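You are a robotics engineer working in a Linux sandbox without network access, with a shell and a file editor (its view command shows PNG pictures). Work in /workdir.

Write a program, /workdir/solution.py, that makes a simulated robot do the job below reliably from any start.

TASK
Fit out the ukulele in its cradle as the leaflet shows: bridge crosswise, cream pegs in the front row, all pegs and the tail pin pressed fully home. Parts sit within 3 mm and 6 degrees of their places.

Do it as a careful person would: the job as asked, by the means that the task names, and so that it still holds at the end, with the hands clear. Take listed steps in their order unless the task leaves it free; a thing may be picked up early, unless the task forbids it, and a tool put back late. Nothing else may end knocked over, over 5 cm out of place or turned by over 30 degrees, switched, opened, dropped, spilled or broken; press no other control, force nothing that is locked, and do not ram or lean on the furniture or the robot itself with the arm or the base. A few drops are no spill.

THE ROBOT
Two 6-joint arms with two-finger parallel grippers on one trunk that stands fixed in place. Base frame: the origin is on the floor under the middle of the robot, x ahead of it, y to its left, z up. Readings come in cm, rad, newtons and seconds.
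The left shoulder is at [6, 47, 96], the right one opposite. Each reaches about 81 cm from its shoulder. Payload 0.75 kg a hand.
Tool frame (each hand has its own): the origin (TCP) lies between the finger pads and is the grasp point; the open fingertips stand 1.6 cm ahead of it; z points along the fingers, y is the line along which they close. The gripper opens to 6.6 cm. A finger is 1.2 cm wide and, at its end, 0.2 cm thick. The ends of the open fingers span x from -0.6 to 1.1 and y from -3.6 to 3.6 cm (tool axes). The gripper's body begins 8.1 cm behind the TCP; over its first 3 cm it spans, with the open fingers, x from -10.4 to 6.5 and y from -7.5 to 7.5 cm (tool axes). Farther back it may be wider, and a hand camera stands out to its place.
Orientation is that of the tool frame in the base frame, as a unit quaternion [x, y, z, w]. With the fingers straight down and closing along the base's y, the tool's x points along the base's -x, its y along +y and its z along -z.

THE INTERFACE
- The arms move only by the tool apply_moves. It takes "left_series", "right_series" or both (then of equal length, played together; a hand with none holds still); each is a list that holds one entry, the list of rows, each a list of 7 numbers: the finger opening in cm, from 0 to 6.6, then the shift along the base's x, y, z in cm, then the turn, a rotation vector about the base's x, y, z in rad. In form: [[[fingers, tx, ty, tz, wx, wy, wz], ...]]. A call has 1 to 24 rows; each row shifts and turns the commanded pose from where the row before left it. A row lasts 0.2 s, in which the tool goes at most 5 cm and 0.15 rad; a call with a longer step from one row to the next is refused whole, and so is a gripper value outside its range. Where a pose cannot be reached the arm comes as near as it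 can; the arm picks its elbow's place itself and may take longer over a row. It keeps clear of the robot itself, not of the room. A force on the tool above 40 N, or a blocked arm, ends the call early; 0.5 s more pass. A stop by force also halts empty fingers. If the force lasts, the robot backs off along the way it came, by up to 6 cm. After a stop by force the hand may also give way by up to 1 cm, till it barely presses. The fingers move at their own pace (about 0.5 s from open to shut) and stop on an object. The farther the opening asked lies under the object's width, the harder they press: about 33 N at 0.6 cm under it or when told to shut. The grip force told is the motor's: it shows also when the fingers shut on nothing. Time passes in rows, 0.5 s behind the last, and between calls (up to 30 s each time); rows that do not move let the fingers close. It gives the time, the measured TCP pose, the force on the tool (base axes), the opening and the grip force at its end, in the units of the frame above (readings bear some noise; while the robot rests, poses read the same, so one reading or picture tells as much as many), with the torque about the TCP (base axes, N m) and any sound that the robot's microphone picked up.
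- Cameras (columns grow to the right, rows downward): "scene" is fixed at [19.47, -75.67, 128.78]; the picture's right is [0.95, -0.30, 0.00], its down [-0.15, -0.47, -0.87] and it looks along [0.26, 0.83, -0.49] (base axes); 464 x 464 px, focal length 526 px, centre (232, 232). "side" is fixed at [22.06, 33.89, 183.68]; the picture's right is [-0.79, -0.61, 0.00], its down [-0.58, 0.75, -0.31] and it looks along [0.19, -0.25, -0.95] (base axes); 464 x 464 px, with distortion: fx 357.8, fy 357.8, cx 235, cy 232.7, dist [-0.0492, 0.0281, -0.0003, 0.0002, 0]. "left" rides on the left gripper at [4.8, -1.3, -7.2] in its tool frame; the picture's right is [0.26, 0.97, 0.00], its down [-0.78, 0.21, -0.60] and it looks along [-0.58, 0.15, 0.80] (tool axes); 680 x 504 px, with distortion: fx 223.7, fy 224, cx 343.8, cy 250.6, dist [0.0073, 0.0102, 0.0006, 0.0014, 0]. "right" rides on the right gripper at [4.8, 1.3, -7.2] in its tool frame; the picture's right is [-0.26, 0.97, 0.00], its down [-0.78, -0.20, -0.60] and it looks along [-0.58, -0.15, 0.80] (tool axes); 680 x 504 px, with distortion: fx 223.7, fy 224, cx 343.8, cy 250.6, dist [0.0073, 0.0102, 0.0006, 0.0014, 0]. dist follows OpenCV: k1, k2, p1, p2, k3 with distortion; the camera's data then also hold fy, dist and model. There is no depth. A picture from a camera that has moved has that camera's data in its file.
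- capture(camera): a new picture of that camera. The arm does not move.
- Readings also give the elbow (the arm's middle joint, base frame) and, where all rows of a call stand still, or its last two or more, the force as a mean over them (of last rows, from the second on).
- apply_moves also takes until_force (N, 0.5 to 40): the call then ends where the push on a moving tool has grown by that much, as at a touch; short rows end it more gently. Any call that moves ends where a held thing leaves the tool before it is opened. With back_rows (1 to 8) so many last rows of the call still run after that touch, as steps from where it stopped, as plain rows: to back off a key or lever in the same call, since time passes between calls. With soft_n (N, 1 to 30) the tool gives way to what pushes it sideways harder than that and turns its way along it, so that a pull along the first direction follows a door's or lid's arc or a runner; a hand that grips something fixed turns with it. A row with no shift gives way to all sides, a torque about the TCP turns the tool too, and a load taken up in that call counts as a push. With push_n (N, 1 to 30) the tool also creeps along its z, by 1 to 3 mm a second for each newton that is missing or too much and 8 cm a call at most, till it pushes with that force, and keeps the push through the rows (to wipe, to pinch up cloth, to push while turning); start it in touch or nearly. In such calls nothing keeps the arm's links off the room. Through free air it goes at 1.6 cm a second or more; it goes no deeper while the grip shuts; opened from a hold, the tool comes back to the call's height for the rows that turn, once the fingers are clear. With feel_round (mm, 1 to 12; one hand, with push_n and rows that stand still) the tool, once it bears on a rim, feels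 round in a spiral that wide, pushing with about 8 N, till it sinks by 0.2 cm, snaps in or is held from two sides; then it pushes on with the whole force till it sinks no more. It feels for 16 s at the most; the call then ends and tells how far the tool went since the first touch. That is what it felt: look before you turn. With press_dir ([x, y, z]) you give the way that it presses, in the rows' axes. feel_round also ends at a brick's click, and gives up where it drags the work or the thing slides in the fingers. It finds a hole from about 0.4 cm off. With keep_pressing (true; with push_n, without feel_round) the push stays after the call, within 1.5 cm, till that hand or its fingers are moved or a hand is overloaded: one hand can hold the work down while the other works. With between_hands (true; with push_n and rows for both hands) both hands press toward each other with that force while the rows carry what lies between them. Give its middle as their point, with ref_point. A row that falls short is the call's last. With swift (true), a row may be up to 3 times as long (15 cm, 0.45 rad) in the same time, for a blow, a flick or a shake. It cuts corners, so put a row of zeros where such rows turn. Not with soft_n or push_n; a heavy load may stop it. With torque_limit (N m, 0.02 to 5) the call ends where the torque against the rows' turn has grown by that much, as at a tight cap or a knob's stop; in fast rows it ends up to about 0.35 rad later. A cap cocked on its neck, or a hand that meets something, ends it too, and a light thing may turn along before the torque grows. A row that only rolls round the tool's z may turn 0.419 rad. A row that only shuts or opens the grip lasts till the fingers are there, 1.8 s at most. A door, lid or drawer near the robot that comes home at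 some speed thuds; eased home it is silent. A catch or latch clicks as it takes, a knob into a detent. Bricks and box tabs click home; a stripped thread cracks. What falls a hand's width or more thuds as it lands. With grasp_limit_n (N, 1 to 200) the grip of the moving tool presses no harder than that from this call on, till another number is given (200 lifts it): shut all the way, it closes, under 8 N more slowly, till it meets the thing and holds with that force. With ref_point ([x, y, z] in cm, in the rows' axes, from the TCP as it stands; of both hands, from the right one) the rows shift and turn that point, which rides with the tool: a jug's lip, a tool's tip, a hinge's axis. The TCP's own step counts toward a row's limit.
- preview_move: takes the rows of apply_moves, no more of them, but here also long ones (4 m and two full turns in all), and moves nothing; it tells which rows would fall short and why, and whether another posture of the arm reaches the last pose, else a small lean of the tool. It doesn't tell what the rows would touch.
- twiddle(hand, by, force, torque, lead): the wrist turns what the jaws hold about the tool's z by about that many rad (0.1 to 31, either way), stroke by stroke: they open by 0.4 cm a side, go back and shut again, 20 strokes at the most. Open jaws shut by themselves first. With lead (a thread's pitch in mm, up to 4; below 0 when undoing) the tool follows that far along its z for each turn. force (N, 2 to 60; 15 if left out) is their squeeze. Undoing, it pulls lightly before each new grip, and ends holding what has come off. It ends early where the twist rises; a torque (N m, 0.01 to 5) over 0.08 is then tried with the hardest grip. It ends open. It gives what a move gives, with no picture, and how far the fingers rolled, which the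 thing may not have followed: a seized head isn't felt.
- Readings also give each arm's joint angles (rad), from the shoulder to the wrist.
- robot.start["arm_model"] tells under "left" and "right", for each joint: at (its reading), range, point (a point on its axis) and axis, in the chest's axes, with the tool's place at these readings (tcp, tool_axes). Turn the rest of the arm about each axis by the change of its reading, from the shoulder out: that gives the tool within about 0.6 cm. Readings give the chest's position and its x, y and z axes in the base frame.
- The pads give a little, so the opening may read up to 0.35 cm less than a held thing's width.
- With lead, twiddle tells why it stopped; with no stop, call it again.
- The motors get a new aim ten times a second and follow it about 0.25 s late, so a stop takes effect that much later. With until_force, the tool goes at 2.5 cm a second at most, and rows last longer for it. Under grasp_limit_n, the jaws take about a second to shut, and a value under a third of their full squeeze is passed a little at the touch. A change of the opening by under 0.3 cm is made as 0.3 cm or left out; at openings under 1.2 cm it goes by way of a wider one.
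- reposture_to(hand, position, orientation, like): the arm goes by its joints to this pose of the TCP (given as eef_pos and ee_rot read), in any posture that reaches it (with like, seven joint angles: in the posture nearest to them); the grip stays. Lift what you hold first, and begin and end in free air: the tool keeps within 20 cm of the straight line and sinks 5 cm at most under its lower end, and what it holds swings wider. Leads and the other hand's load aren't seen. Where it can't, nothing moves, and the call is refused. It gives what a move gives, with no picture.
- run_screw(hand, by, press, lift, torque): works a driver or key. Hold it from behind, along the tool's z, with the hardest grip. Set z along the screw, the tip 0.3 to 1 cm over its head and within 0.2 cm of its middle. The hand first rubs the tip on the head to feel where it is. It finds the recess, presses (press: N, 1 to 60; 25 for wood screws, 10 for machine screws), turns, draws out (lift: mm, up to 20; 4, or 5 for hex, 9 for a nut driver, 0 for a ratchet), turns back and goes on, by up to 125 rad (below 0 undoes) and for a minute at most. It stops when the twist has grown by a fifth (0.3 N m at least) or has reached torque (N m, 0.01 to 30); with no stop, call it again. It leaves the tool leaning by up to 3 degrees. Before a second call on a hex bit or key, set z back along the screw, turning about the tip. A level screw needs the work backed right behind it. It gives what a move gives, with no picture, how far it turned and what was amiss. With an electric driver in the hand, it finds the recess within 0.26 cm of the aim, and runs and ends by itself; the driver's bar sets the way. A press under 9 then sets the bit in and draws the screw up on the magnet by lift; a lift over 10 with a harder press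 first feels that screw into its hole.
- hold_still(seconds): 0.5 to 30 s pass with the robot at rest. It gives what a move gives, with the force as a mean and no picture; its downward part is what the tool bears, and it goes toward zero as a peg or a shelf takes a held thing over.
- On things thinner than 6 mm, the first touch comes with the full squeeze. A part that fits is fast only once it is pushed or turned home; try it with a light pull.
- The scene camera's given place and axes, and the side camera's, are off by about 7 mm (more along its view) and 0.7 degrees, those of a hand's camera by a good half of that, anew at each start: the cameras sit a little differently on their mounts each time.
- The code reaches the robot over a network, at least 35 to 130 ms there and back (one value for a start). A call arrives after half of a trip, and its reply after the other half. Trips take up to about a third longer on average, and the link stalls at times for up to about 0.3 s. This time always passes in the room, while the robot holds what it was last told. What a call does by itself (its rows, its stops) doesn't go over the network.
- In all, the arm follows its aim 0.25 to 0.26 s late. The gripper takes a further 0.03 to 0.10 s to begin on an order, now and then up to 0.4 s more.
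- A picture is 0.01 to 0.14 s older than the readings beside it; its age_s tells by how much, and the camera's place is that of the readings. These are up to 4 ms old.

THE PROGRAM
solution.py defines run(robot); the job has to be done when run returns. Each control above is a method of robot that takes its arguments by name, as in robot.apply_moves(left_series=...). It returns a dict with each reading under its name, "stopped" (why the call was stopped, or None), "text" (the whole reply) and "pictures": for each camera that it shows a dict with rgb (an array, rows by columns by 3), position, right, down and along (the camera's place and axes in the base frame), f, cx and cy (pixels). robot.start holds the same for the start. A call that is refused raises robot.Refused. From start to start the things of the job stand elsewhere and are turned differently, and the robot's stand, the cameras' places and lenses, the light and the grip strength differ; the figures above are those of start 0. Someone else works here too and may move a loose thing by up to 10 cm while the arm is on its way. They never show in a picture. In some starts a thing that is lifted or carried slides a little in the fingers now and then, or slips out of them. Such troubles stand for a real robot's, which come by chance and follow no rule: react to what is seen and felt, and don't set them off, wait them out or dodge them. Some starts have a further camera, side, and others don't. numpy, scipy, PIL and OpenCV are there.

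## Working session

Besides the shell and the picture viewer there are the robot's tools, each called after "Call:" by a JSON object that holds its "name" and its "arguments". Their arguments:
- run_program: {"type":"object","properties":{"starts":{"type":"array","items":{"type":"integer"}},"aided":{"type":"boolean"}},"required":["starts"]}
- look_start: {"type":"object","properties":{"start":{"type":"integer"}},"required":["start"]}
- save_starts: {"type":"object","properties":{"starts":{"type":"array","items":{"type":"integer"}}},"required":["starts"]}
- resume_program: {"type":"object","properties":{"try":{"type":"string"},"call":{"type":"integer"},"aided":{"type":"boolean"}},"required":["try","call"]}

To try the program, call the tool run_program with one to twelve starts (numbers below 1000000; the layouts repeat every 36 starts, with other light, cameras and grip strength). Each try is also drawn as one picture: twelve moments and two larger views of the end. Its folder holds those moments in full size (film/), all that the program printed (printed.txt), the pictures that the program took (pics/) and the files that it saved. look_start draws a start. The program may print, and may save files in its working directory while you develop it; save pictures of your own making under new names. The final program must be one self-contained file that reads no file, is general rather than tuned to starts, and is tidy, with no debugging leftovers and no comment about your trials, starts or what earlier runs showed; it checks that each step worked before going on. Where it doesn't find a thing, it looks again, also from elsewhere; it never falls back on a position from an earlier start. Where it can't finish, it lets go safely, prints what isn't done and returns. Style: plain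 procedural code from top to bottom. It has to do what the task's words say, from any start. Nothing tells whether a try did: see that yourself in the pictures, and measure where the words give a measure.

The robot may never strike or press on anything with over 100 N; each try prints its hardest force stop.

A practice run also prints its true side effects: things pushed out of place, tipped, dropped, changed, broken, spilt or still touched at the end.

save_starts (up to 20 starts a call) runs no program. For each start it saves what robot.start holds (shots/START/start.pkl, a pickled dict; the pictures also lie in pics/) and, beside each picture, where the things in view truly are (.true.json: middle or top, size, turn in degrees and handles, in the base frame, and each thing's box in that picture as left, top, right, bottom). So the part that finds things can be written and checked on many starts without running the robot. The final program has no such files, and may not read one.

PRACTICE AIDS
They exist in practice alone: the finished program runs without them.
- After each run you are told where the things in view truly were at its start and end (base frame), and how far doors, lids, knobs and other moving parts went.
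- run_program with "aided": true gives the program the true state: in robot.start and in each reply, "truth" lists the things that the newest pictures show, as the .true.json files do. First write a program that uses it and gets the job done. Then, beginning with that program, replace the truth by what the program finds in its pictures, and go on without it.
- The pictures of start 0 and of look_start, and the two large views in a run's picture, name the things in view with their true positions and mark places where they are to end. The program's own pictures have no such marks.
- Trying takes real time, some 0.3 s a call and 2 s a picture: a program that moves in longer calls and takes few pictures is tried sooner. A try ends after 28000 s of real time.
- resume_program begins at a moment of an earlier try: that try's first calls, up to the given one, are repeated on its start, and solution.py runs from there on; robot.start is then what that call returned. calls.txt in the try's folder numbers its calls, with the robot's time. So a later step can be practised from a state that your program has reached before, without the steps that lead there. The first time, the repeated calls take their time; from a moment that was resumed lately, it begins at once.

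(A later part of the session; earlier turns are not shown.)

View /workdir/v/m_a.png

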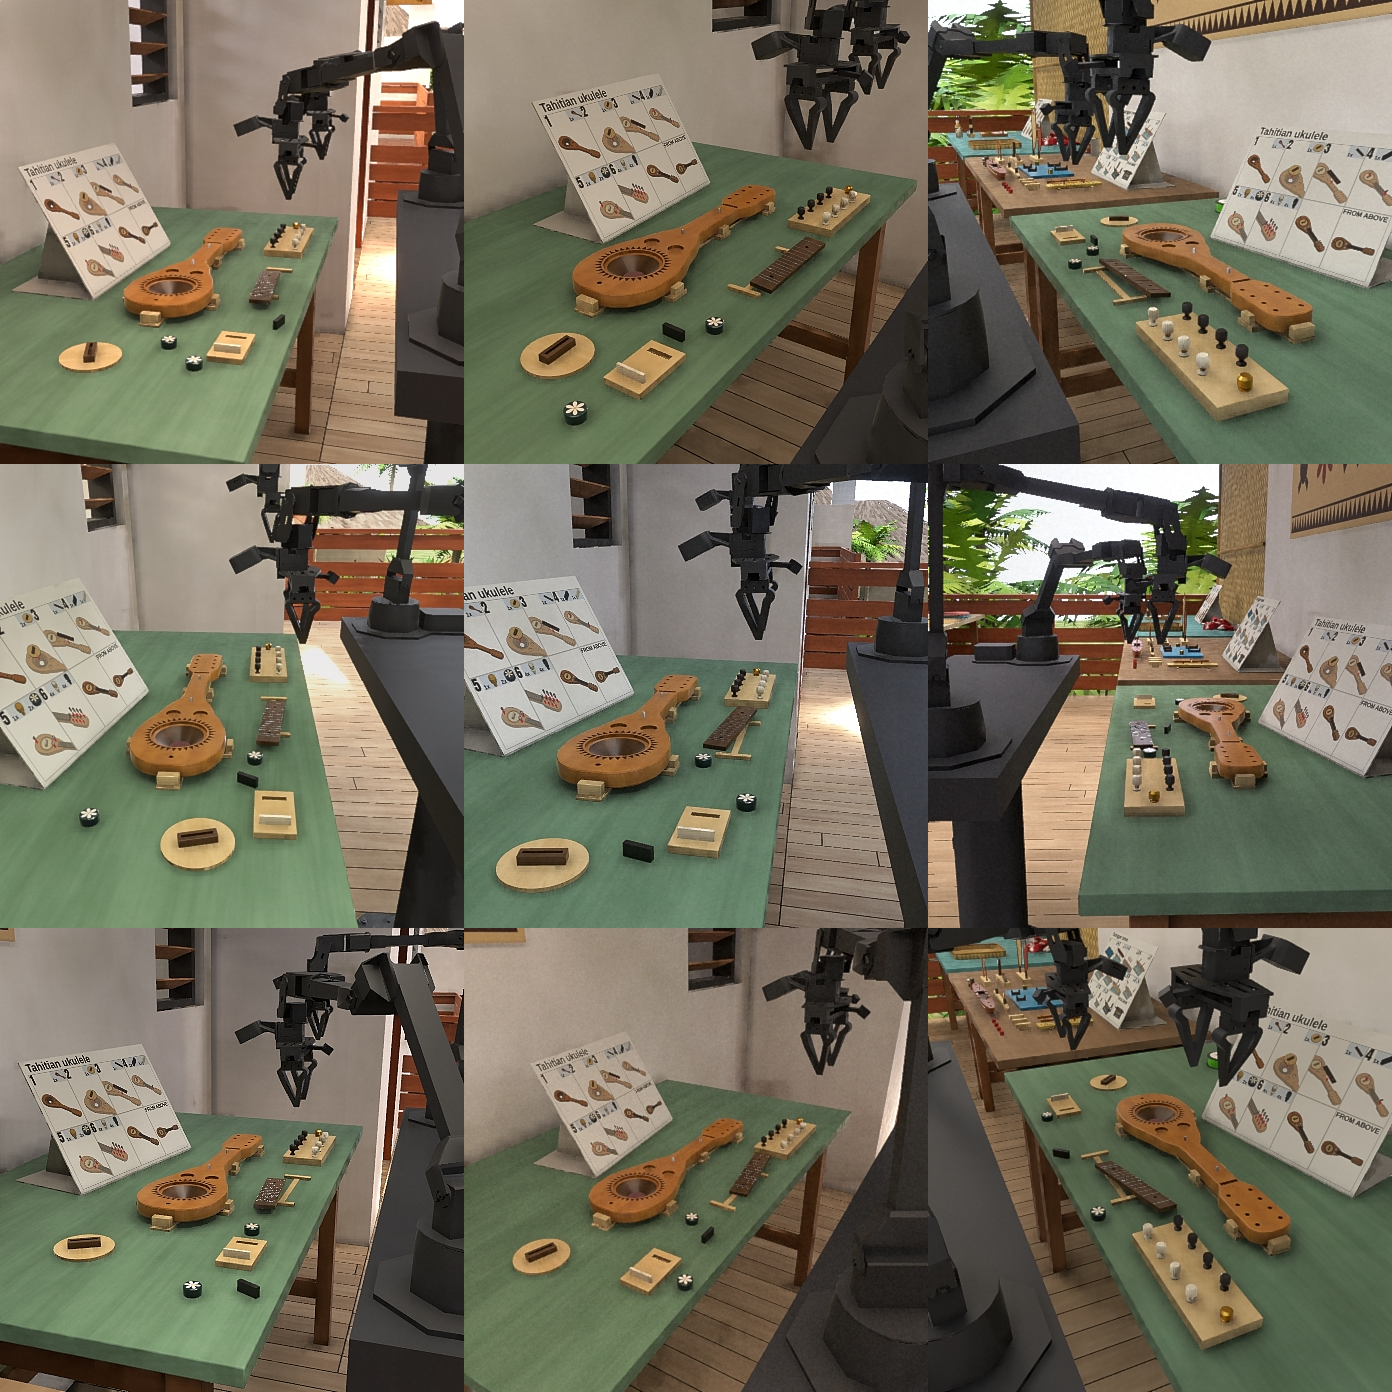

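View /workdir/v/m_b.png

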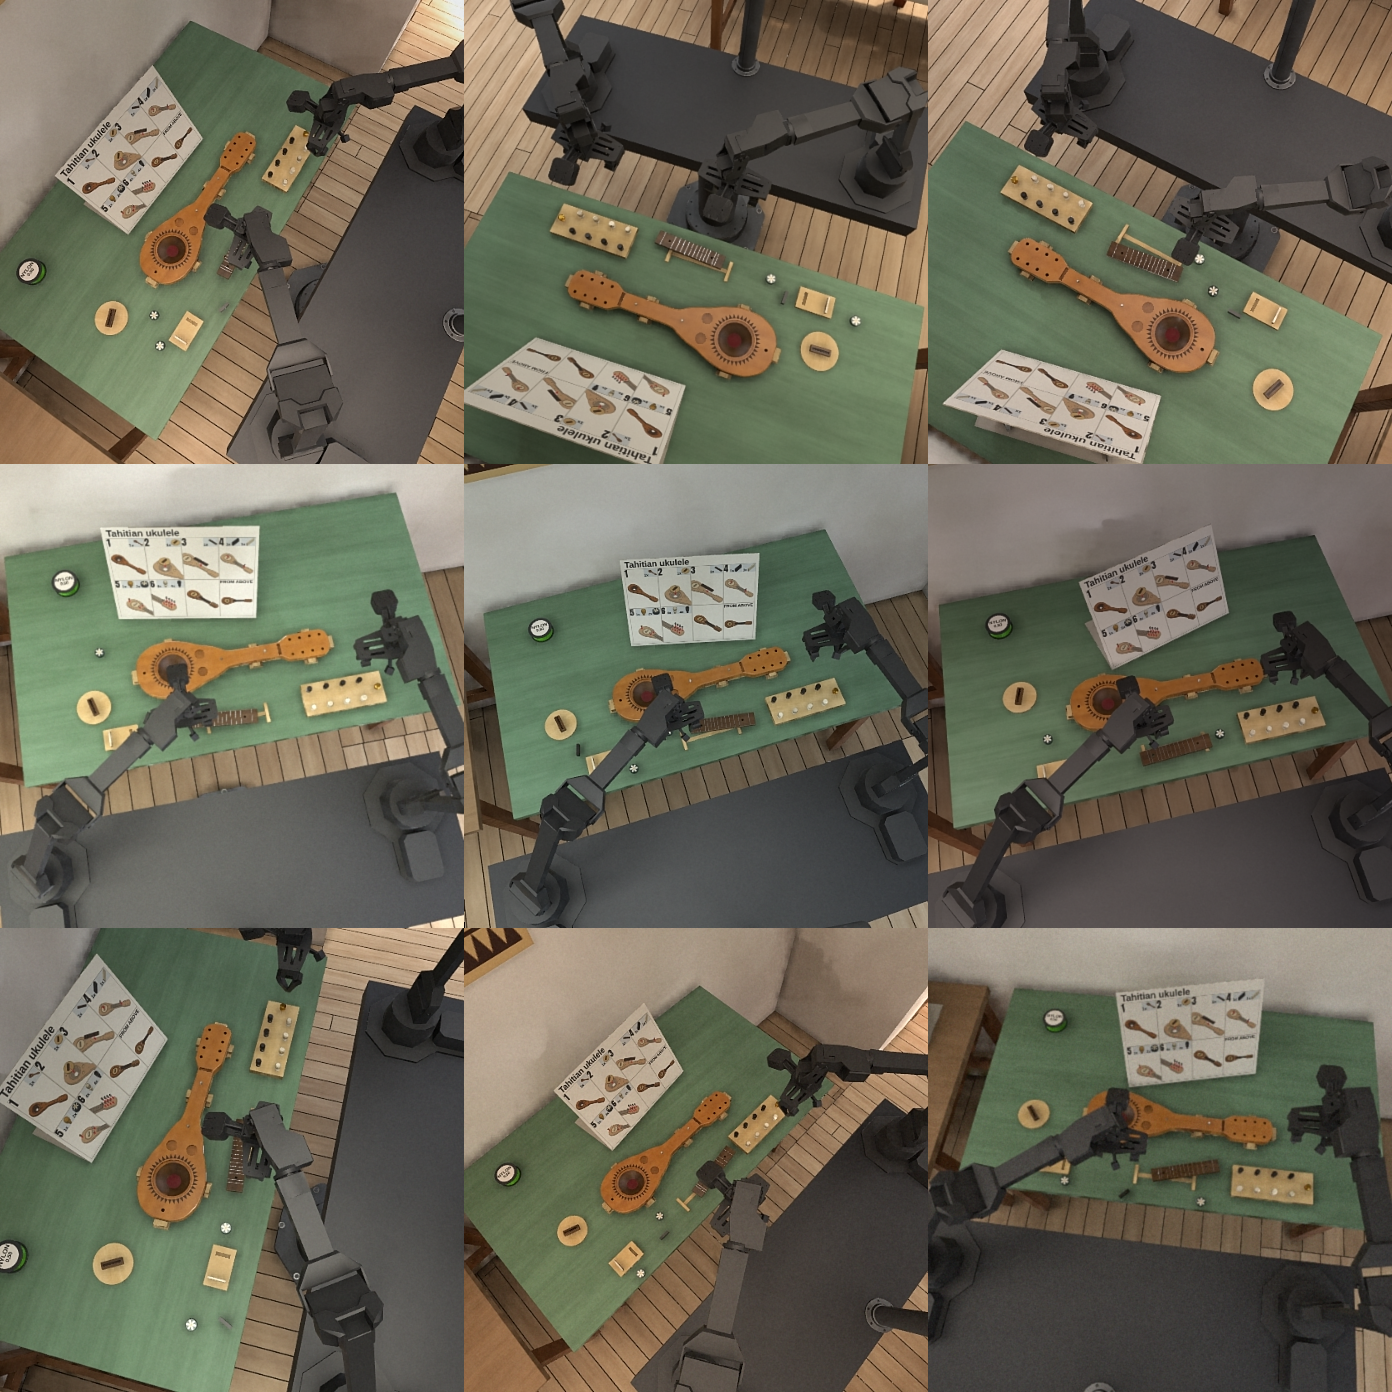

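```bash
cd /workdir; cat > solution.py <<'E'
import numpy as np, time, pickle
from scipy.spatial.transform import Rotation as Rot
from PIL import Image
DOWN = Rot.from_quat([0,1,0,0])
def run(robot):
    st = {'r': robot.start}
    cmd = {h: [np.array(robot.start[h+'_eef_pos']), Rot.from_quat(robot.start[h+'_ee_rot'])] for h in ('left','right')}
    log=[]
    def goto(h, p, R, w=6.6, v=4.0):
        p=np.array(p,float)
        d = p-cmd[h][0]; rv=(R*cmd[h][1].inv()).as_rotvec()
        n=max(1,int(np.ceil(max(np.linalg.norm(d)/v, np.linalg.norm(rv)/0.14))))
        rows=[[w,*(d/n),*(rv/n)]]*n
        for i in range(0,n,24):
            t=time.time()
            r=robot.apply_moves(**{h+'_series':[rows[i:i+24]]})
            print('call',round(time.time()-t,2),r['time'],r['stopped'],list(r.get('pictures',{})))
        cmd[h]=[p,R]
        print(h,'cmd',p,'got',np.round(np.array(r[h+'_eef_pos'])-p,2),np.round(np.degrees((Rot.from_quat(r[h+'_ee_rot'])*R.inv()).as_rotvec()),2),r[h+'_contact_force'])
        st['r']=r
        return r
    def snap(h,name):
        t=time.time()
        r=robot.capture(camera=h)
        print('cap',name,round(time.time()-t,2),r['time'],list(r['pictures']),r[h+'_eef_pos'])
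        pickle.dump(r,open(name+'.pkl','wb'))
        Image.fromarray(r['pictures'][h]['rgb']).save(name+'.png')
    r=goto('left',[50,20,95],DOWN); print(r['text'])
    snap('left','a1')
    goto('left',[62,14,90],Rot.from_euler('y',-35,degrees=True)*DOWN); snap('left','a2')
    goto('left',[62,3,90],Rot.from_euler('y',-35,degrees=True)*DOWN); snap('left','a3')
    goto('left',[55,22,88],DOWN); snap('left','a4')
    goto('left',[61,22,84],DOWN); snap('left','a5')
    goto('left',[58,6,85],DOWN); snap('left','a6')
    goto('left',[44,6,84],DOWN); snap('left','a7')
    goto('left',[43,41,81],DOWN); snap('left','a8')
    goto('left',[56,50,81],DOWN); snap('left','a9')
    goto('left',[42,27,80],DOWN); snap('left','a10')
    goto('left',[42,30,95],DOWN)
    goto('right',[44,-25,85],DOWN); snap('right','b1')
    goto('right',[60,-16,84],DOWN); snap('right','b2')
    goto('right',[60,-16,84],DOWN,w=0); snap('right','b3')
    goto('right',[60,-16,84],DOWN,w=2); snap('right','b4')
    goto('right',[45,-20,95],DOWN)
E
```

```text
(no output)
```

Call:
{"name": "run_program", "arguments": {"starts": [0], "aided": true}}

```text
start 0: the program crashed; ended at 2 s after 2 calls; force stops 0; side effects: none; picture: runs/003_start0/film.png
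truly, at the start (base frame, cm): round soundboard middle [57.1, 50.2, 74.9], turned 24.0 degrees; cream bone saddle middle [44.0, 43.5, 75.4], turned -90.0 degrees; black string nut middle [44.7, 30.6, 74.9], turned -119.0 degrees; dark fretboard middle [46.8, 6.0, 75.2], turned -92.0 degrees; shell medallion middle [38.5, 27.2, 74.7], turned 134.0 degrees; shell medallion middle [40.4, 20.6, 74.7], turned 155.0 degrees; cream tuning peg middle [42.0, -15.5, 76.3], turned -90.0 degrees; cream tuning peg middle [42.0, -20.5, 76.3], turned -90.0 degrees; cream tuning peg middle [42.0, -25.5, 76.3], turned -90.0 degrees; cream tuning peg middle [42.0, -30.5, 76.3], turned -90.0 degrees; black tuning peg middle [47.5, -15.5, 76.3], turned -90.0 degrees; black tuning peg middle [47.5, -20.5, 76.3], turned -90.0 degrees; black tuning peg middle [47.5, -25.5, 76.3], turned -90.0 degrees; black tuning peg middle [47.5, -30.5, 76.3], turned -90.0 degrees; brass tail pin middle [44.7, -35.5, 76.0], turned -90.0 degrees
truly, at the end (base frame, cm): round soundboard middle [57.1, 50.2, 74.9], turned 24.0 degrees; cream bone saddle middle [44.0, 43.5, 75.4], turned -90.0 degrees; black string nut middle [44.7, 30.6, 74.9], turned -119.0 degrees; dark fretboard middle [46.8, 6.0, 75.2], turned -92.0 degrees; shell medallion middle [38.5, 27.2, 74.7], turned 134.0 degrees; shell medallion middle [40.4, 20.6, 74.7], turned 155.0 degrees; cream tuning peg middle [42.0, -15.5, 76.3], turned -90.0 degrees; cream tuning peg middle [42.0, -20.5, 76.3], turned -90.0 degrees; cream tuning peg middle [42.0, -25.5, 76.3], turned -90.0 degrees; cream tuning peg middle [42.0, -30.5, 76.3], turned -90.0 degrees; black tuning peg middle [47.5, -15.5, 76.3], turned -90.0 degrees; black tuning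 peg middle [47.5, -20.5, 76.3], turned -90.0 degrees; black tuning peg middle [47.5, -25.5, 76.3], turned -90.0 degrees; black tuning peg middle [47.5, -30.5, 76.3], turned -90.0 degrees; brass tail pin middle [44.7, -35.5, 76.0], turned -90.0 degrees; ukulele body middle [61.0, 4.3, 76.9], turned -90.0 degrees
call 1.19 2.2 None []
left cmd [50. 20. 95.] got [-0.73  0.42  0.08] [-0.23  0.46  0.23] [-16.3, 10.0, -2.9]
time: 2.2
left_eef_pos: [49.27, 20.42, 95.08]
left_ee_rot: [-0.002, 1.0, -0.002, -0.004]
left_contact_force: [-16.3, 10.0, -2.9]
left_torque: [0.23, 0.26, 0.02]
left_width: 6.6
left_grip_force: 0.0
left_joint angles: [0.548, 0.564, 0.0, 1.11, 0.007, 1.475, 0.548]
left_elbow: [24.01, 35.99, 118.21]
right_eef_pos: [26.78, -11.15, 107.61]
right_ee_rot: [-0.001, 1.0, -0.004, -0.002]
right_contact_force: [-2.8, -3.8, -3.6]
right_torque: [0.25, -0.27, -0.04]
right_width: 6.6
right_grip_force: 0.0
right_joint angles: [1.045, 0.202, 0.0, 1.255, 0.002, 1.696, 1.044]
right_elbow: [11.88, -36.69, 124.18]
left joints allow a turn about the tool's z of: [3.491, -2.443]
chest position: [0.01, 0.01, 96.0]
chest axes: [[1.0, 0.0, 0.0], [0.0, 1.0, 0.0], [0.0, 0.0, 1.0]]
Traceback (most recent call last):
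  File "solution.py", line 29, in run
    snap('left','a1')
    ~~~~^^^^^^^^^^^^^
  File "solution.py", line 25, in snap
    print('cap',name,round(time.time()-t,2),r['time'],list(r['pictures']),r[h+'_eef_pos'])
                                            ~^^^^^^^^
KeyError: 'time'
```

```bash
cd /workdir; sed -i "s/print('cap',name,.*/print('cap',name,round(time.time()-t,2),{k:v for k,v in r.items() if k not in ('pictures','truth')} if name=='a1' else ''); r['last']={k:v for k,v in st['r'].items() if k!='pictures'}/" solution.py; ls -R runs | head -30
```

```text
runs:
003_start0

runs/003_start0:
calls.txt
film
film.png
pics
printed.txt
solution.py

runs/003_start0/film:
00_0s.png
01_0s.png
02_0s.png
03_0s.png
04_0s.png
05_0s.png
06_2s.png
07_2s.png
08_2s.png
09_2s.png
10_2s.png
11_2s.png

runs/003_start0/pics:
000_left.json
000_left.png
000_right.json
000_right.png
```

Call:
{"name": "run_program", "arguments": {"starts": [0], "aided": true}}

```text
start 0: the program ran to its end; ended at 30 s after 30 calls; force stops 0; side effects: none; picture: runs/004_start0/film.png
truly, at the start (base frame, cm): round soundboard middle [57.1, 50.2, 74.9], turned 24.0 degrees; cream bone saddle middle [44.0, 43.5, 75.4], turned -90.0 degrees; black string nut middle [44.7, 30.6, 74.9], turned -119.0 degrees; dark fretboard middle [46.8, 6.0, 75.2], turned -92.0 degrees; shell medallion middle [38.5, 27.2, 74.7], turned 134.0 degrees; shell medallion middle [40.4, 20.6, 74.7], turned 155.0 degrees; cream tuning peg middle [42.0, -15.5, 76.3], turned -90.0 degrees; cream tuning peg middle [42.0, -20.5, 76.3], turned -90.0 degrees; cream tuning peg middle [42.0, -25.5, 76.3], turned -90.0 degrees; cream tuning peg middle [42.0, -30.5, 76.3], turned -90.0 degrees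; black tuning peg middle [47.5, -15.5, 76.3], turned -90.0 degrees; black tuning peg middle [47.5, -20.5, 76.3], turned -90.0 degrees; black tuning peg middle [47.5, -25.5, 76.3], turned -90.0 degrees; black tuning peg middle [47.5, -30.5, 76.3], turned -90.0 degrees; brass tail pin middle [44.7, -35.5, 76.0], turned -90.0 degrees
truly, at the end (base frame, cm): round soundboard middle [57.1, 50.2, 74.9], turned 24.0 degrees; cream bone saddle middle [44.0, 43.5, 75.4], turned -90.0 degrees; black string nut middle [44.7, 30.6, 74.9], turned -119.0 degrees; dark fretboard middle [46.8, 6.0, 75.2], turned -92.0 degrees; shell medallion middle [38.5, 27.2, 74.7], turned 134.0 degrees; shell medallion middle [40.4, 20.6, 74.7], turned 155.0 degrees; cream tuning peg middle [42.0, -15.5, 76.3], turned -90.0 degrees; cream tuning peg middle [42.0, -20.5, 76.3], turned -90.0 degrees; cream tuning peg middle [42.0, -25.5, 76.3], turned -90.0 degrees; cream tuning peg middle [42.0, -30.5, 76.3], turned -90.0 degrees; black tuning peg middle [47.5, -15.5, 76.3], turned -90.0 degrees; black tuning peg middle [47.5, -20.5, 76.3], turned -90.0 degrees; black tuning peg middle [47.5, -25.5, 76.3], turned -90.0 degrees; black tuning peg middle [47.5, -30.5, 76.3], turned -90.0 degrees; brass tail pin middle [44.7, -35.5, 76.0], turned -90.0 degrees; ukulele body middle [61.0, 4.3, 76.9], turned -90.0 degrees
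, -2.9]
left_torque: [0.23, 0.26, 0.02]
left_width: 6.6
left_grip_force: 0.0
left_joint angles: [0.548, 0.564, 0.0, 1.11, 0.007, 1.475, 0.548]
left_elbow: [24.01, 35.99, 118.21]
right_eef_pos: [26.78, -11.15, 107.61]
right_ee_rot: [-0.001, 1.0, -0.004, -0.002]
right_contact_force: [-2.8, -3.8, -3.6]
right_torque: [0.25, -0.27, -0.04]
right_width: 6.6
right_grip_force: 0.0
right_joint angles: [1.045, 0.202, 0.0, 1.255, 0.002, 1.696, 1.044]
right_elbow: [11.88, -36.69, 124.18]
left joints allow a turn about the tool's z of: [3.491, -2.443]
chest position: [0.01, 0.01, 96.0]
chest axes: [[1.0, 0.0, 0.0], [0.0, 1.0, 0.0], [0.0, 0.0, 1.0]]
cap a1 0.85 {'stopped': None, 'text': 'taken', 'taken': ''}
call 1.06 4.1 None []
left cmd [62. 14. 90.] got [-0.72  0.5  -0.45] [-0.26  1.03 -0.32] [-17.7, 13.6, 0.0]
cap a2 0.81 
call 0.85 5.7 None []
left cmd [62.  3. 90.] got [-0.47  3.73 -0.91] [-0.15  0.56 -0.29] [-2.6, 3.1, 1.5]
cap a3 0.93 
call 1.3 8.0 None []
left cmd [55. 22. 88.] got [-0.58  3.25 -1.63] [ 0.    1.15 -0.11] [21.4, -9.7, -2.8]
cap a4 0.72 
call 0.75 9.4 None []
left cmd [61. 22. 84.] got [-0.7   3.23 -0.11] [-0.8   0.34 -0.11] [-29.3, 11.5, -1.4]
cap a5 0.76 
call 0.78 10.7 None []
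left cmd [58.  6. 85.] got [ 1.49 13.26 -0.32] [-1.15 -0.46 -0.11] [-10.3, 5.5, 2.4]
cap a6 0.74 
call 1.11 12.6 None []
left cmd [44.  6. 84.] got [ 1.34 13.51 -1.89] [0.34 1.49 0.  ] [14.3, -9.8, -3.1]
cap a7 0.78 
call 1.57 15.3 None []
left cmd [43. 41. 81.] got [ 0.75 12.9  -0.49] [-1.26  0.8  -0.11] [-9.4, -2.0, 0.3]
cap a8 1.09 
call 0.93 17.0 None []
left cmd [56. 50. 81.] got [ 0.99 13.   -0.54] [-1.49  0.11  0.11] [-19.6, -5.8, 1.3]
cap a9 1.0 
call 1.23 19.3 None []
left cmd [42. 27. 80.] got [ 1.12 13.49 -1.18] [-0.8   1.38  0.11] [14.0, -1.5, -6.4]
cap a10 0.72 
call 0.95 21.1 None []
left cmd [42. 30. 95.] got [ 1.02 12.9  -1.59] [-1.03  1.72  0.  ] [-1.4, 0.0, -7.8]
call 1.29 23.2 None []
right cmd [ 44. -25.  85.] got [-0.45 -0.21  0.5 ] [0.34 0.34 0.11] [-8.2, -3.7, 3.0]
cap b1 0.86 
call 1.14 25.2 None []
right cmd [ 60. -16.  84.] got [-1.79 -1.04  0.11] [ 0.69 -0.23  0.34] [-6.7, -3.1, 1.5]
cap b2 0.74 
call 0.86 26.8 None []
right cmd [ 60. -16.  84.] got [-2.05 -1.29 -1.3 ] [0.11 1.26 0.11] [3.1, 2.2, -0.8]
cap b3 0.75 
call 0.74 28.0 None []
right cmd [ 60. -16.  84.] got [-2.27 -1.42 -2.22] [-0.46  1.95  0.11] [6.7, 5.0, -3.0]
cap b4 0.73 
call 1.3 30.1 None []
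right cmd [ 45. -20.  95.] got [-1.4  -1.08 -0.82] [-0.11  1.03  0.11] [12.8, 8.3, 0.1]
```

```bash
cd /workdir; R=runs/004_start0; python3 mont.py v/m.png 2 1.3 1 $R/a2.png $R/a3.png $R/a4.png $R/a5.png;  python3 mont.py v/m2.png 2 1.3 1 $R/a7.png $R/b1.png $R/b2.png $R/b3.png
```

```text
(no output)
```

View /workdir/v/m.png

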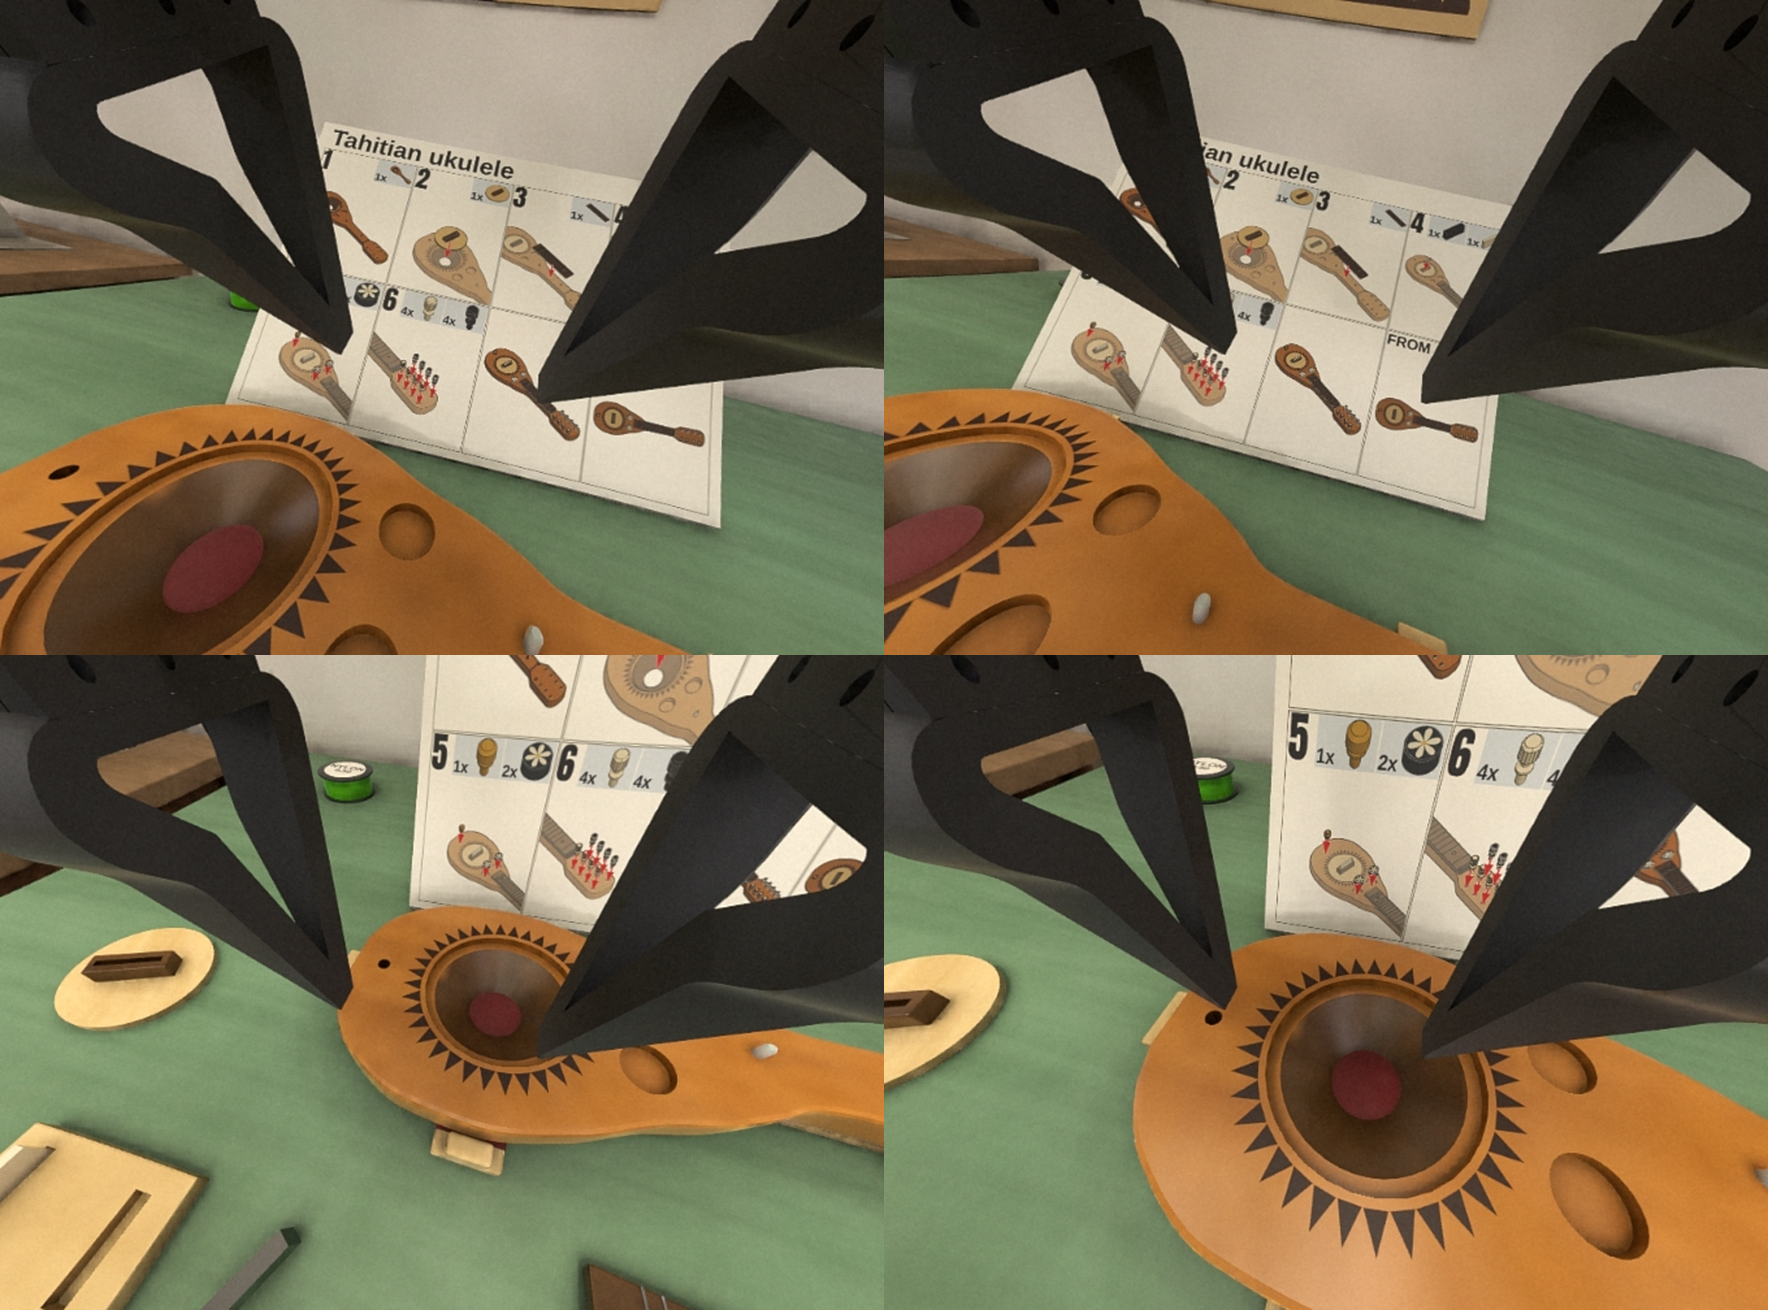

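View /workdir/v/m2.png

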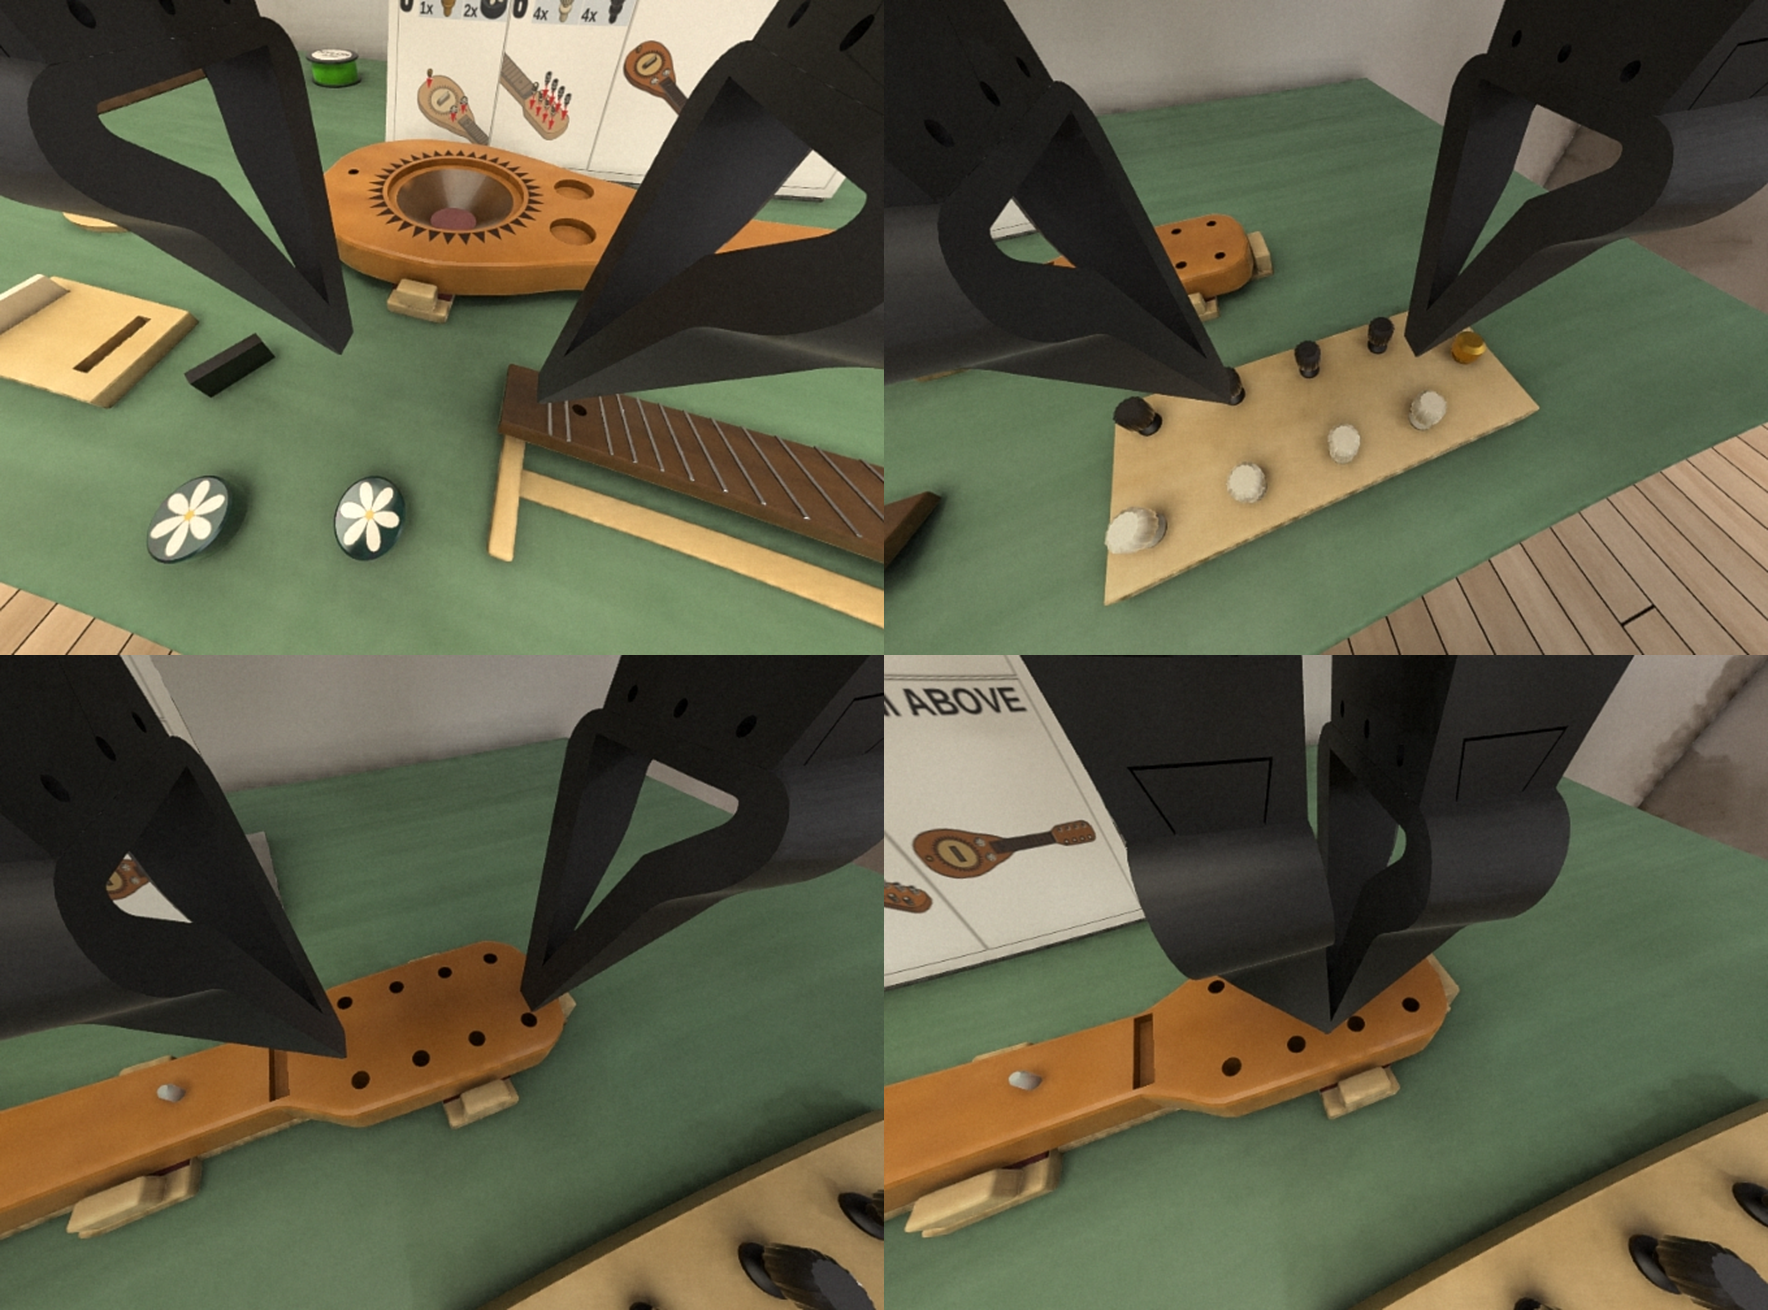

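View /workdir/runs/004_start0/film.png

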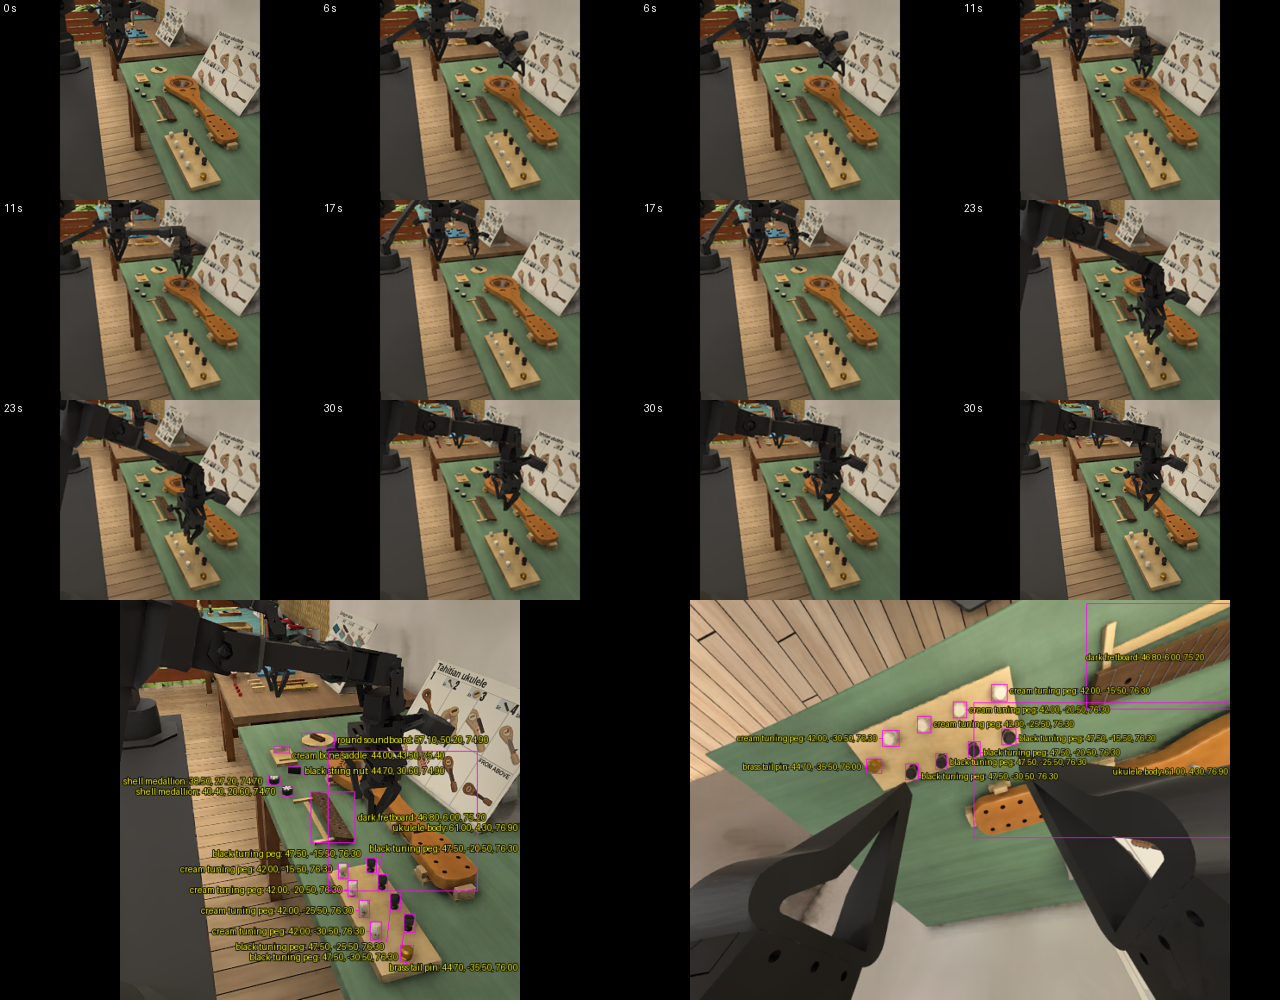

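```bash
cd /workdir; python3 - <<'E'
import pickle
r=pickle.load(open('runs/004_start0/a5.pkl','rb'))
print(r.keys()); print(str(r['truth'])[:1500]); print(r['last'].keys()); print({k:v for k,v in r['pictures']['left'].items() if k!='rgb'})
for s in (0,1,2,3):
    st=pickle.load(open(f'shots/{s}/start.pkl','rb'))
    for c in ('left','right'):
        p=st['pictures'][c]
        import numpy as np
        from scipy.spatial.transform import Rotation as R
        Rt=R.from_quat(st[c+'_ee_rot']).as_matrix()
        print(s,c,np.round(Rt.T@(p['position']-st[c+'_eef_pos']),2),np.round(Rt.T@p['right'],3),np.round(Rt.T@p['along'],3),p['f'],p['fy'],p['cx'],p['cy'],p['dist'],p['rgb'].shape)
E
```

```text
dict_keys(['stopped', 'text', 'taken', 'truth', 'pictures', 'last'])
[{'name': 'round soundboard', 'centre': [57.1, 50.2, 74.9], 'size': [10.0, 10.0, 1.8], 'yaw': 24.0, 'tilt': 0, 'foot_top_z': [74.0, 75.8]}, {'name': 'cream bone saddle', 'centre': [44.0, 43.5, 75.4], 'size': [0.4, 4.4, 1.9], 'yaw': -90.0, 'tilt': 0, 'foot_top_z': [74.5, 76.4]}, {'name': 'black string nut', 'centre': [44.7, 30.6, 74.9], 'size': [0.8, 3.6, 1.8], 'yaw': -119.0, 'tilt': 0, 'foot_top_z': [74.0, 75.8]}, {'name': 'dark fretboard', 'centre': [46.8, 6.0, 75.2], 'size': [20.4, 4.2, 0.9], 'yaw': -92.0, 'tilt': 18, 'foot_top_z': [74.0, 76.3]}, {'name': 'shell medallion', 'centre': [38.5, 27.2, 74.7], 'size': [2.8, 2.8, 1.4], 'yaw': 134.0, 'tilt': 0, 'foot_top_z': [74.0, 75.4]}, {'name': 'shell medallion', 'centre': [40.4, 20.6, 74.7], 'size': [2.8, 2.8, 1.4], 'yaw': 155.0, 'tilt': 0, 'foot_top_z': [74.0, 75.4]}, {'name': 'cream tuning peg', 'centre': [42.0, -15.5, 76.3], 'size': [1.6, 1.6, 3.9], 'yaw': -90.0, 'tilt': 0, 'foot_top_z': [74.4, 78.3]}, {'name': 'cream tuning peg', 'centre': [42.0, -20.5, 76.3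], 'size': [1.6, 1.6, 3.9], 'yaw': -90.0, 'tilt': 0, 'foot_top_z': [74.4, 78.3]}, {'name': 'cream tuning peg', 'centre': [42.0, -25.5, 76.3], 'size': [1.6, 1.6, 3.9], 'yaw': -90.0, 'tilt': 0, 'foot_top_z': [74.4, 78.3]}, {'name': 'cream tuning peg', 'centre': [42.0, -30.5, 76.3], 'size': [1.6, 1.6, 3.9], 'yaw': -90.0, 'tilt': 0, 'foot_top_z': [74.4, 78.3]}, {'name': 'black tuning peg', 'centre': [47.5, -15.5, 76.3], 'size': [1.6, 1.6, 3.9], 'yaw': -90.0, 'tilt': 0, 'foot
dict_keys(['stopped', 'text', 'time', 'left_eef_pos', 'left_ee_rot', 'left_contact_force', 'left_torque', 'left_width', 'left_grip_force', 'left_joint angles', 'left_elbow', 'right_eef_pos', 'right_ee_rot', 'right_contact_force', 'right_torque', 'right_width', 'right_grip_force', 'right_joint angles', 'right_elbow', "left joints allow a turn about the tool's z of", 'chest position', 'chest axes', 'truth'])
{'position': array([55.61, 24.05, 91.13]), 'right': array([-0.2545,  0.967 , -0.011 ]), 'down': array([0.7796, 0.2119, 0.5893]), 'along': array([ 0.5721,  0.1415, -0.8079]), 'f': 223.7, 'cx': 343.8, 'cy': 250.6, 'fy': 224.0, 'dist': array([0.0073, 0.0102, 0.0006, 0.0014, 0.    ]), 'model': 'radial', 'age_s': 0.032}
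0 left [ 4.78 -1.26 -7.24] [ 0.257  0.966 -0.   ] [-0.577  0.154  0.802] 223.7 224.0 343.8 250.6 [0.0073 0.0102 0.0006 0.0014 0.    ] (504, 680, 3)
0 right [ 4.89  1.32 -7.31] [-0.255  0.967  0.001] [-0.576 -0.153  0.803] 223.7 224.0 343.8 250.6 [0.0073 0.0102 0.0006 0.0014 0.    ] (504, 680, 3)
1 left [ 4.79 -1.24 -7.27] [ 0.256  0.967 -0.001] [-0.575  0.153  0.804] 223.7 224.0 343.8 250.6 [0.0073 0.0102 0.0006 0.0014 0.    ] (504, 680, 3)
1 right [ 4.88  1.28 -7.29] [-0.256  0.967  0.   ] [-0.576 -0.152  0.803] 223.7 224.0 343.8 250.6 [0.0073 0.0102 0.0006 0.0014 0.    ] (504, 680, 3)
2 left [ 4.9  -1.31 -7.26] [ 0.258  0.966 -0.001] [-0.576  0.154  0.803] 223.7 224.0 343.8 250.6 [0.0073 0.0102 0.0006 0.0014 0.    ] (504, 680, 3)
2 right [ 4.83  1.26 -7.29] [-0.256  0.967  0.001] [-0.577 -0.154  0.802] 223.7 224.0 343.8 250.6 [0.0073 0.0102 0.0006 0.0014 0.    ] (504, 680, 3)
3 left [ 4.88 -1.34 -7.26] [0.254 0.967 0.   ] [-0.576  0.151  0.803] 223.7 224.0 343.8 250.6 [0.0073 0.0102 0.0006 0.0014 0.    ] (504, 680, 3)
3 right [ 4.82  1.28 -7.3 ] [-0.259  0.966  0.   ] [-0.577 -0.155  0.802] 223.7 224.0 343.8 250.6 [0.0073 0.0102 0.0006 0.0014 0.    ] (504, 680, 3)
```

```bash
cd /workdir; cat > solution.py <<'E'
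import numpy as np, time, pickle
from scipy.spatial.transform import Rotation as Rot
from PIL import Image
DOWN = Rot.from_quat([0,1,0,0])
def run(robot):
    st = {'r': robot.start}
    cmd = {h: [np.array(robot.start[h+'_eef_pos']), Rot.from_quat(robot.start[h+'_ee_rot'])] for h in ('left','right')}
    log=[]
    pickle.dump({k:v for k,v in robot.start.items()},open('start.pkl','wb'))
    def goto(h, p, R, w=6.6, v=4.0, wait=0, nmin=1):
        p=np.array(p,float)
        d = p-cmd[h][0]; rv=(R*cmd[h][1].inv()).as_rotvec()
        n=max(nmin,int(np.ceil(max(np.linalg.norm(d)/v, np.linalg.norm(rv)/0.14))))
        rows=[[w,*(d/n),*(rv/n)]]*n+[[w,0,0,0,0,0,0]]*wait
        for i in range(0,len(rows),24):
            r=robot.apply_moves(**{h+'_series':[rows[i:i+24]]})
        cmd[h]=[p,R]
        print(h,r['time'],'cmd',p,'err',np.round(np.array(r[h+'_eef_pos'])-p,2),np.round(np.degrees((Rot.from_quat(r[h+'_ee_rot'])*R.inv()).as_rotvec()),2),r[h+'_contact_force'],r[h+'_joint angles'], r['stopped'] or '')
        log.append((h,p,R.as_quat(),{k:v for k,v in r.items() if k not in('pictures','truth')}))
        st['r']=r
        return r
    h='right'
    P=np.array([50,-28,88.])
    goto(h,P,DOWN)
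    goto(h,P,DOWN)
    goto(h,P,DOWN,wait=10)
    r=robot.hold_still(seconds=5); print(r[h+'_eef_pos'],r[h+'_joint angles'])
    for ax in range(3):
        e=np.eye(3)[ax]
        print('axis',ax)
        for s in [.2,.4,.6,.8,1,1.2,1.4,1.6,1.8,2,1.8,1.6,1.4,1.2,1,.8,.6,.4,.2,0,-.2,-.4,-.2,0]:
            goto(h,P+s*e,DOWN)
    print(robot.preview_move(right_series=[[[6.6,15,25,0,0,0,0]]]))
    pickle.dump(log,open('log.pkl','wb'))
E
```

```text
(no output)
```

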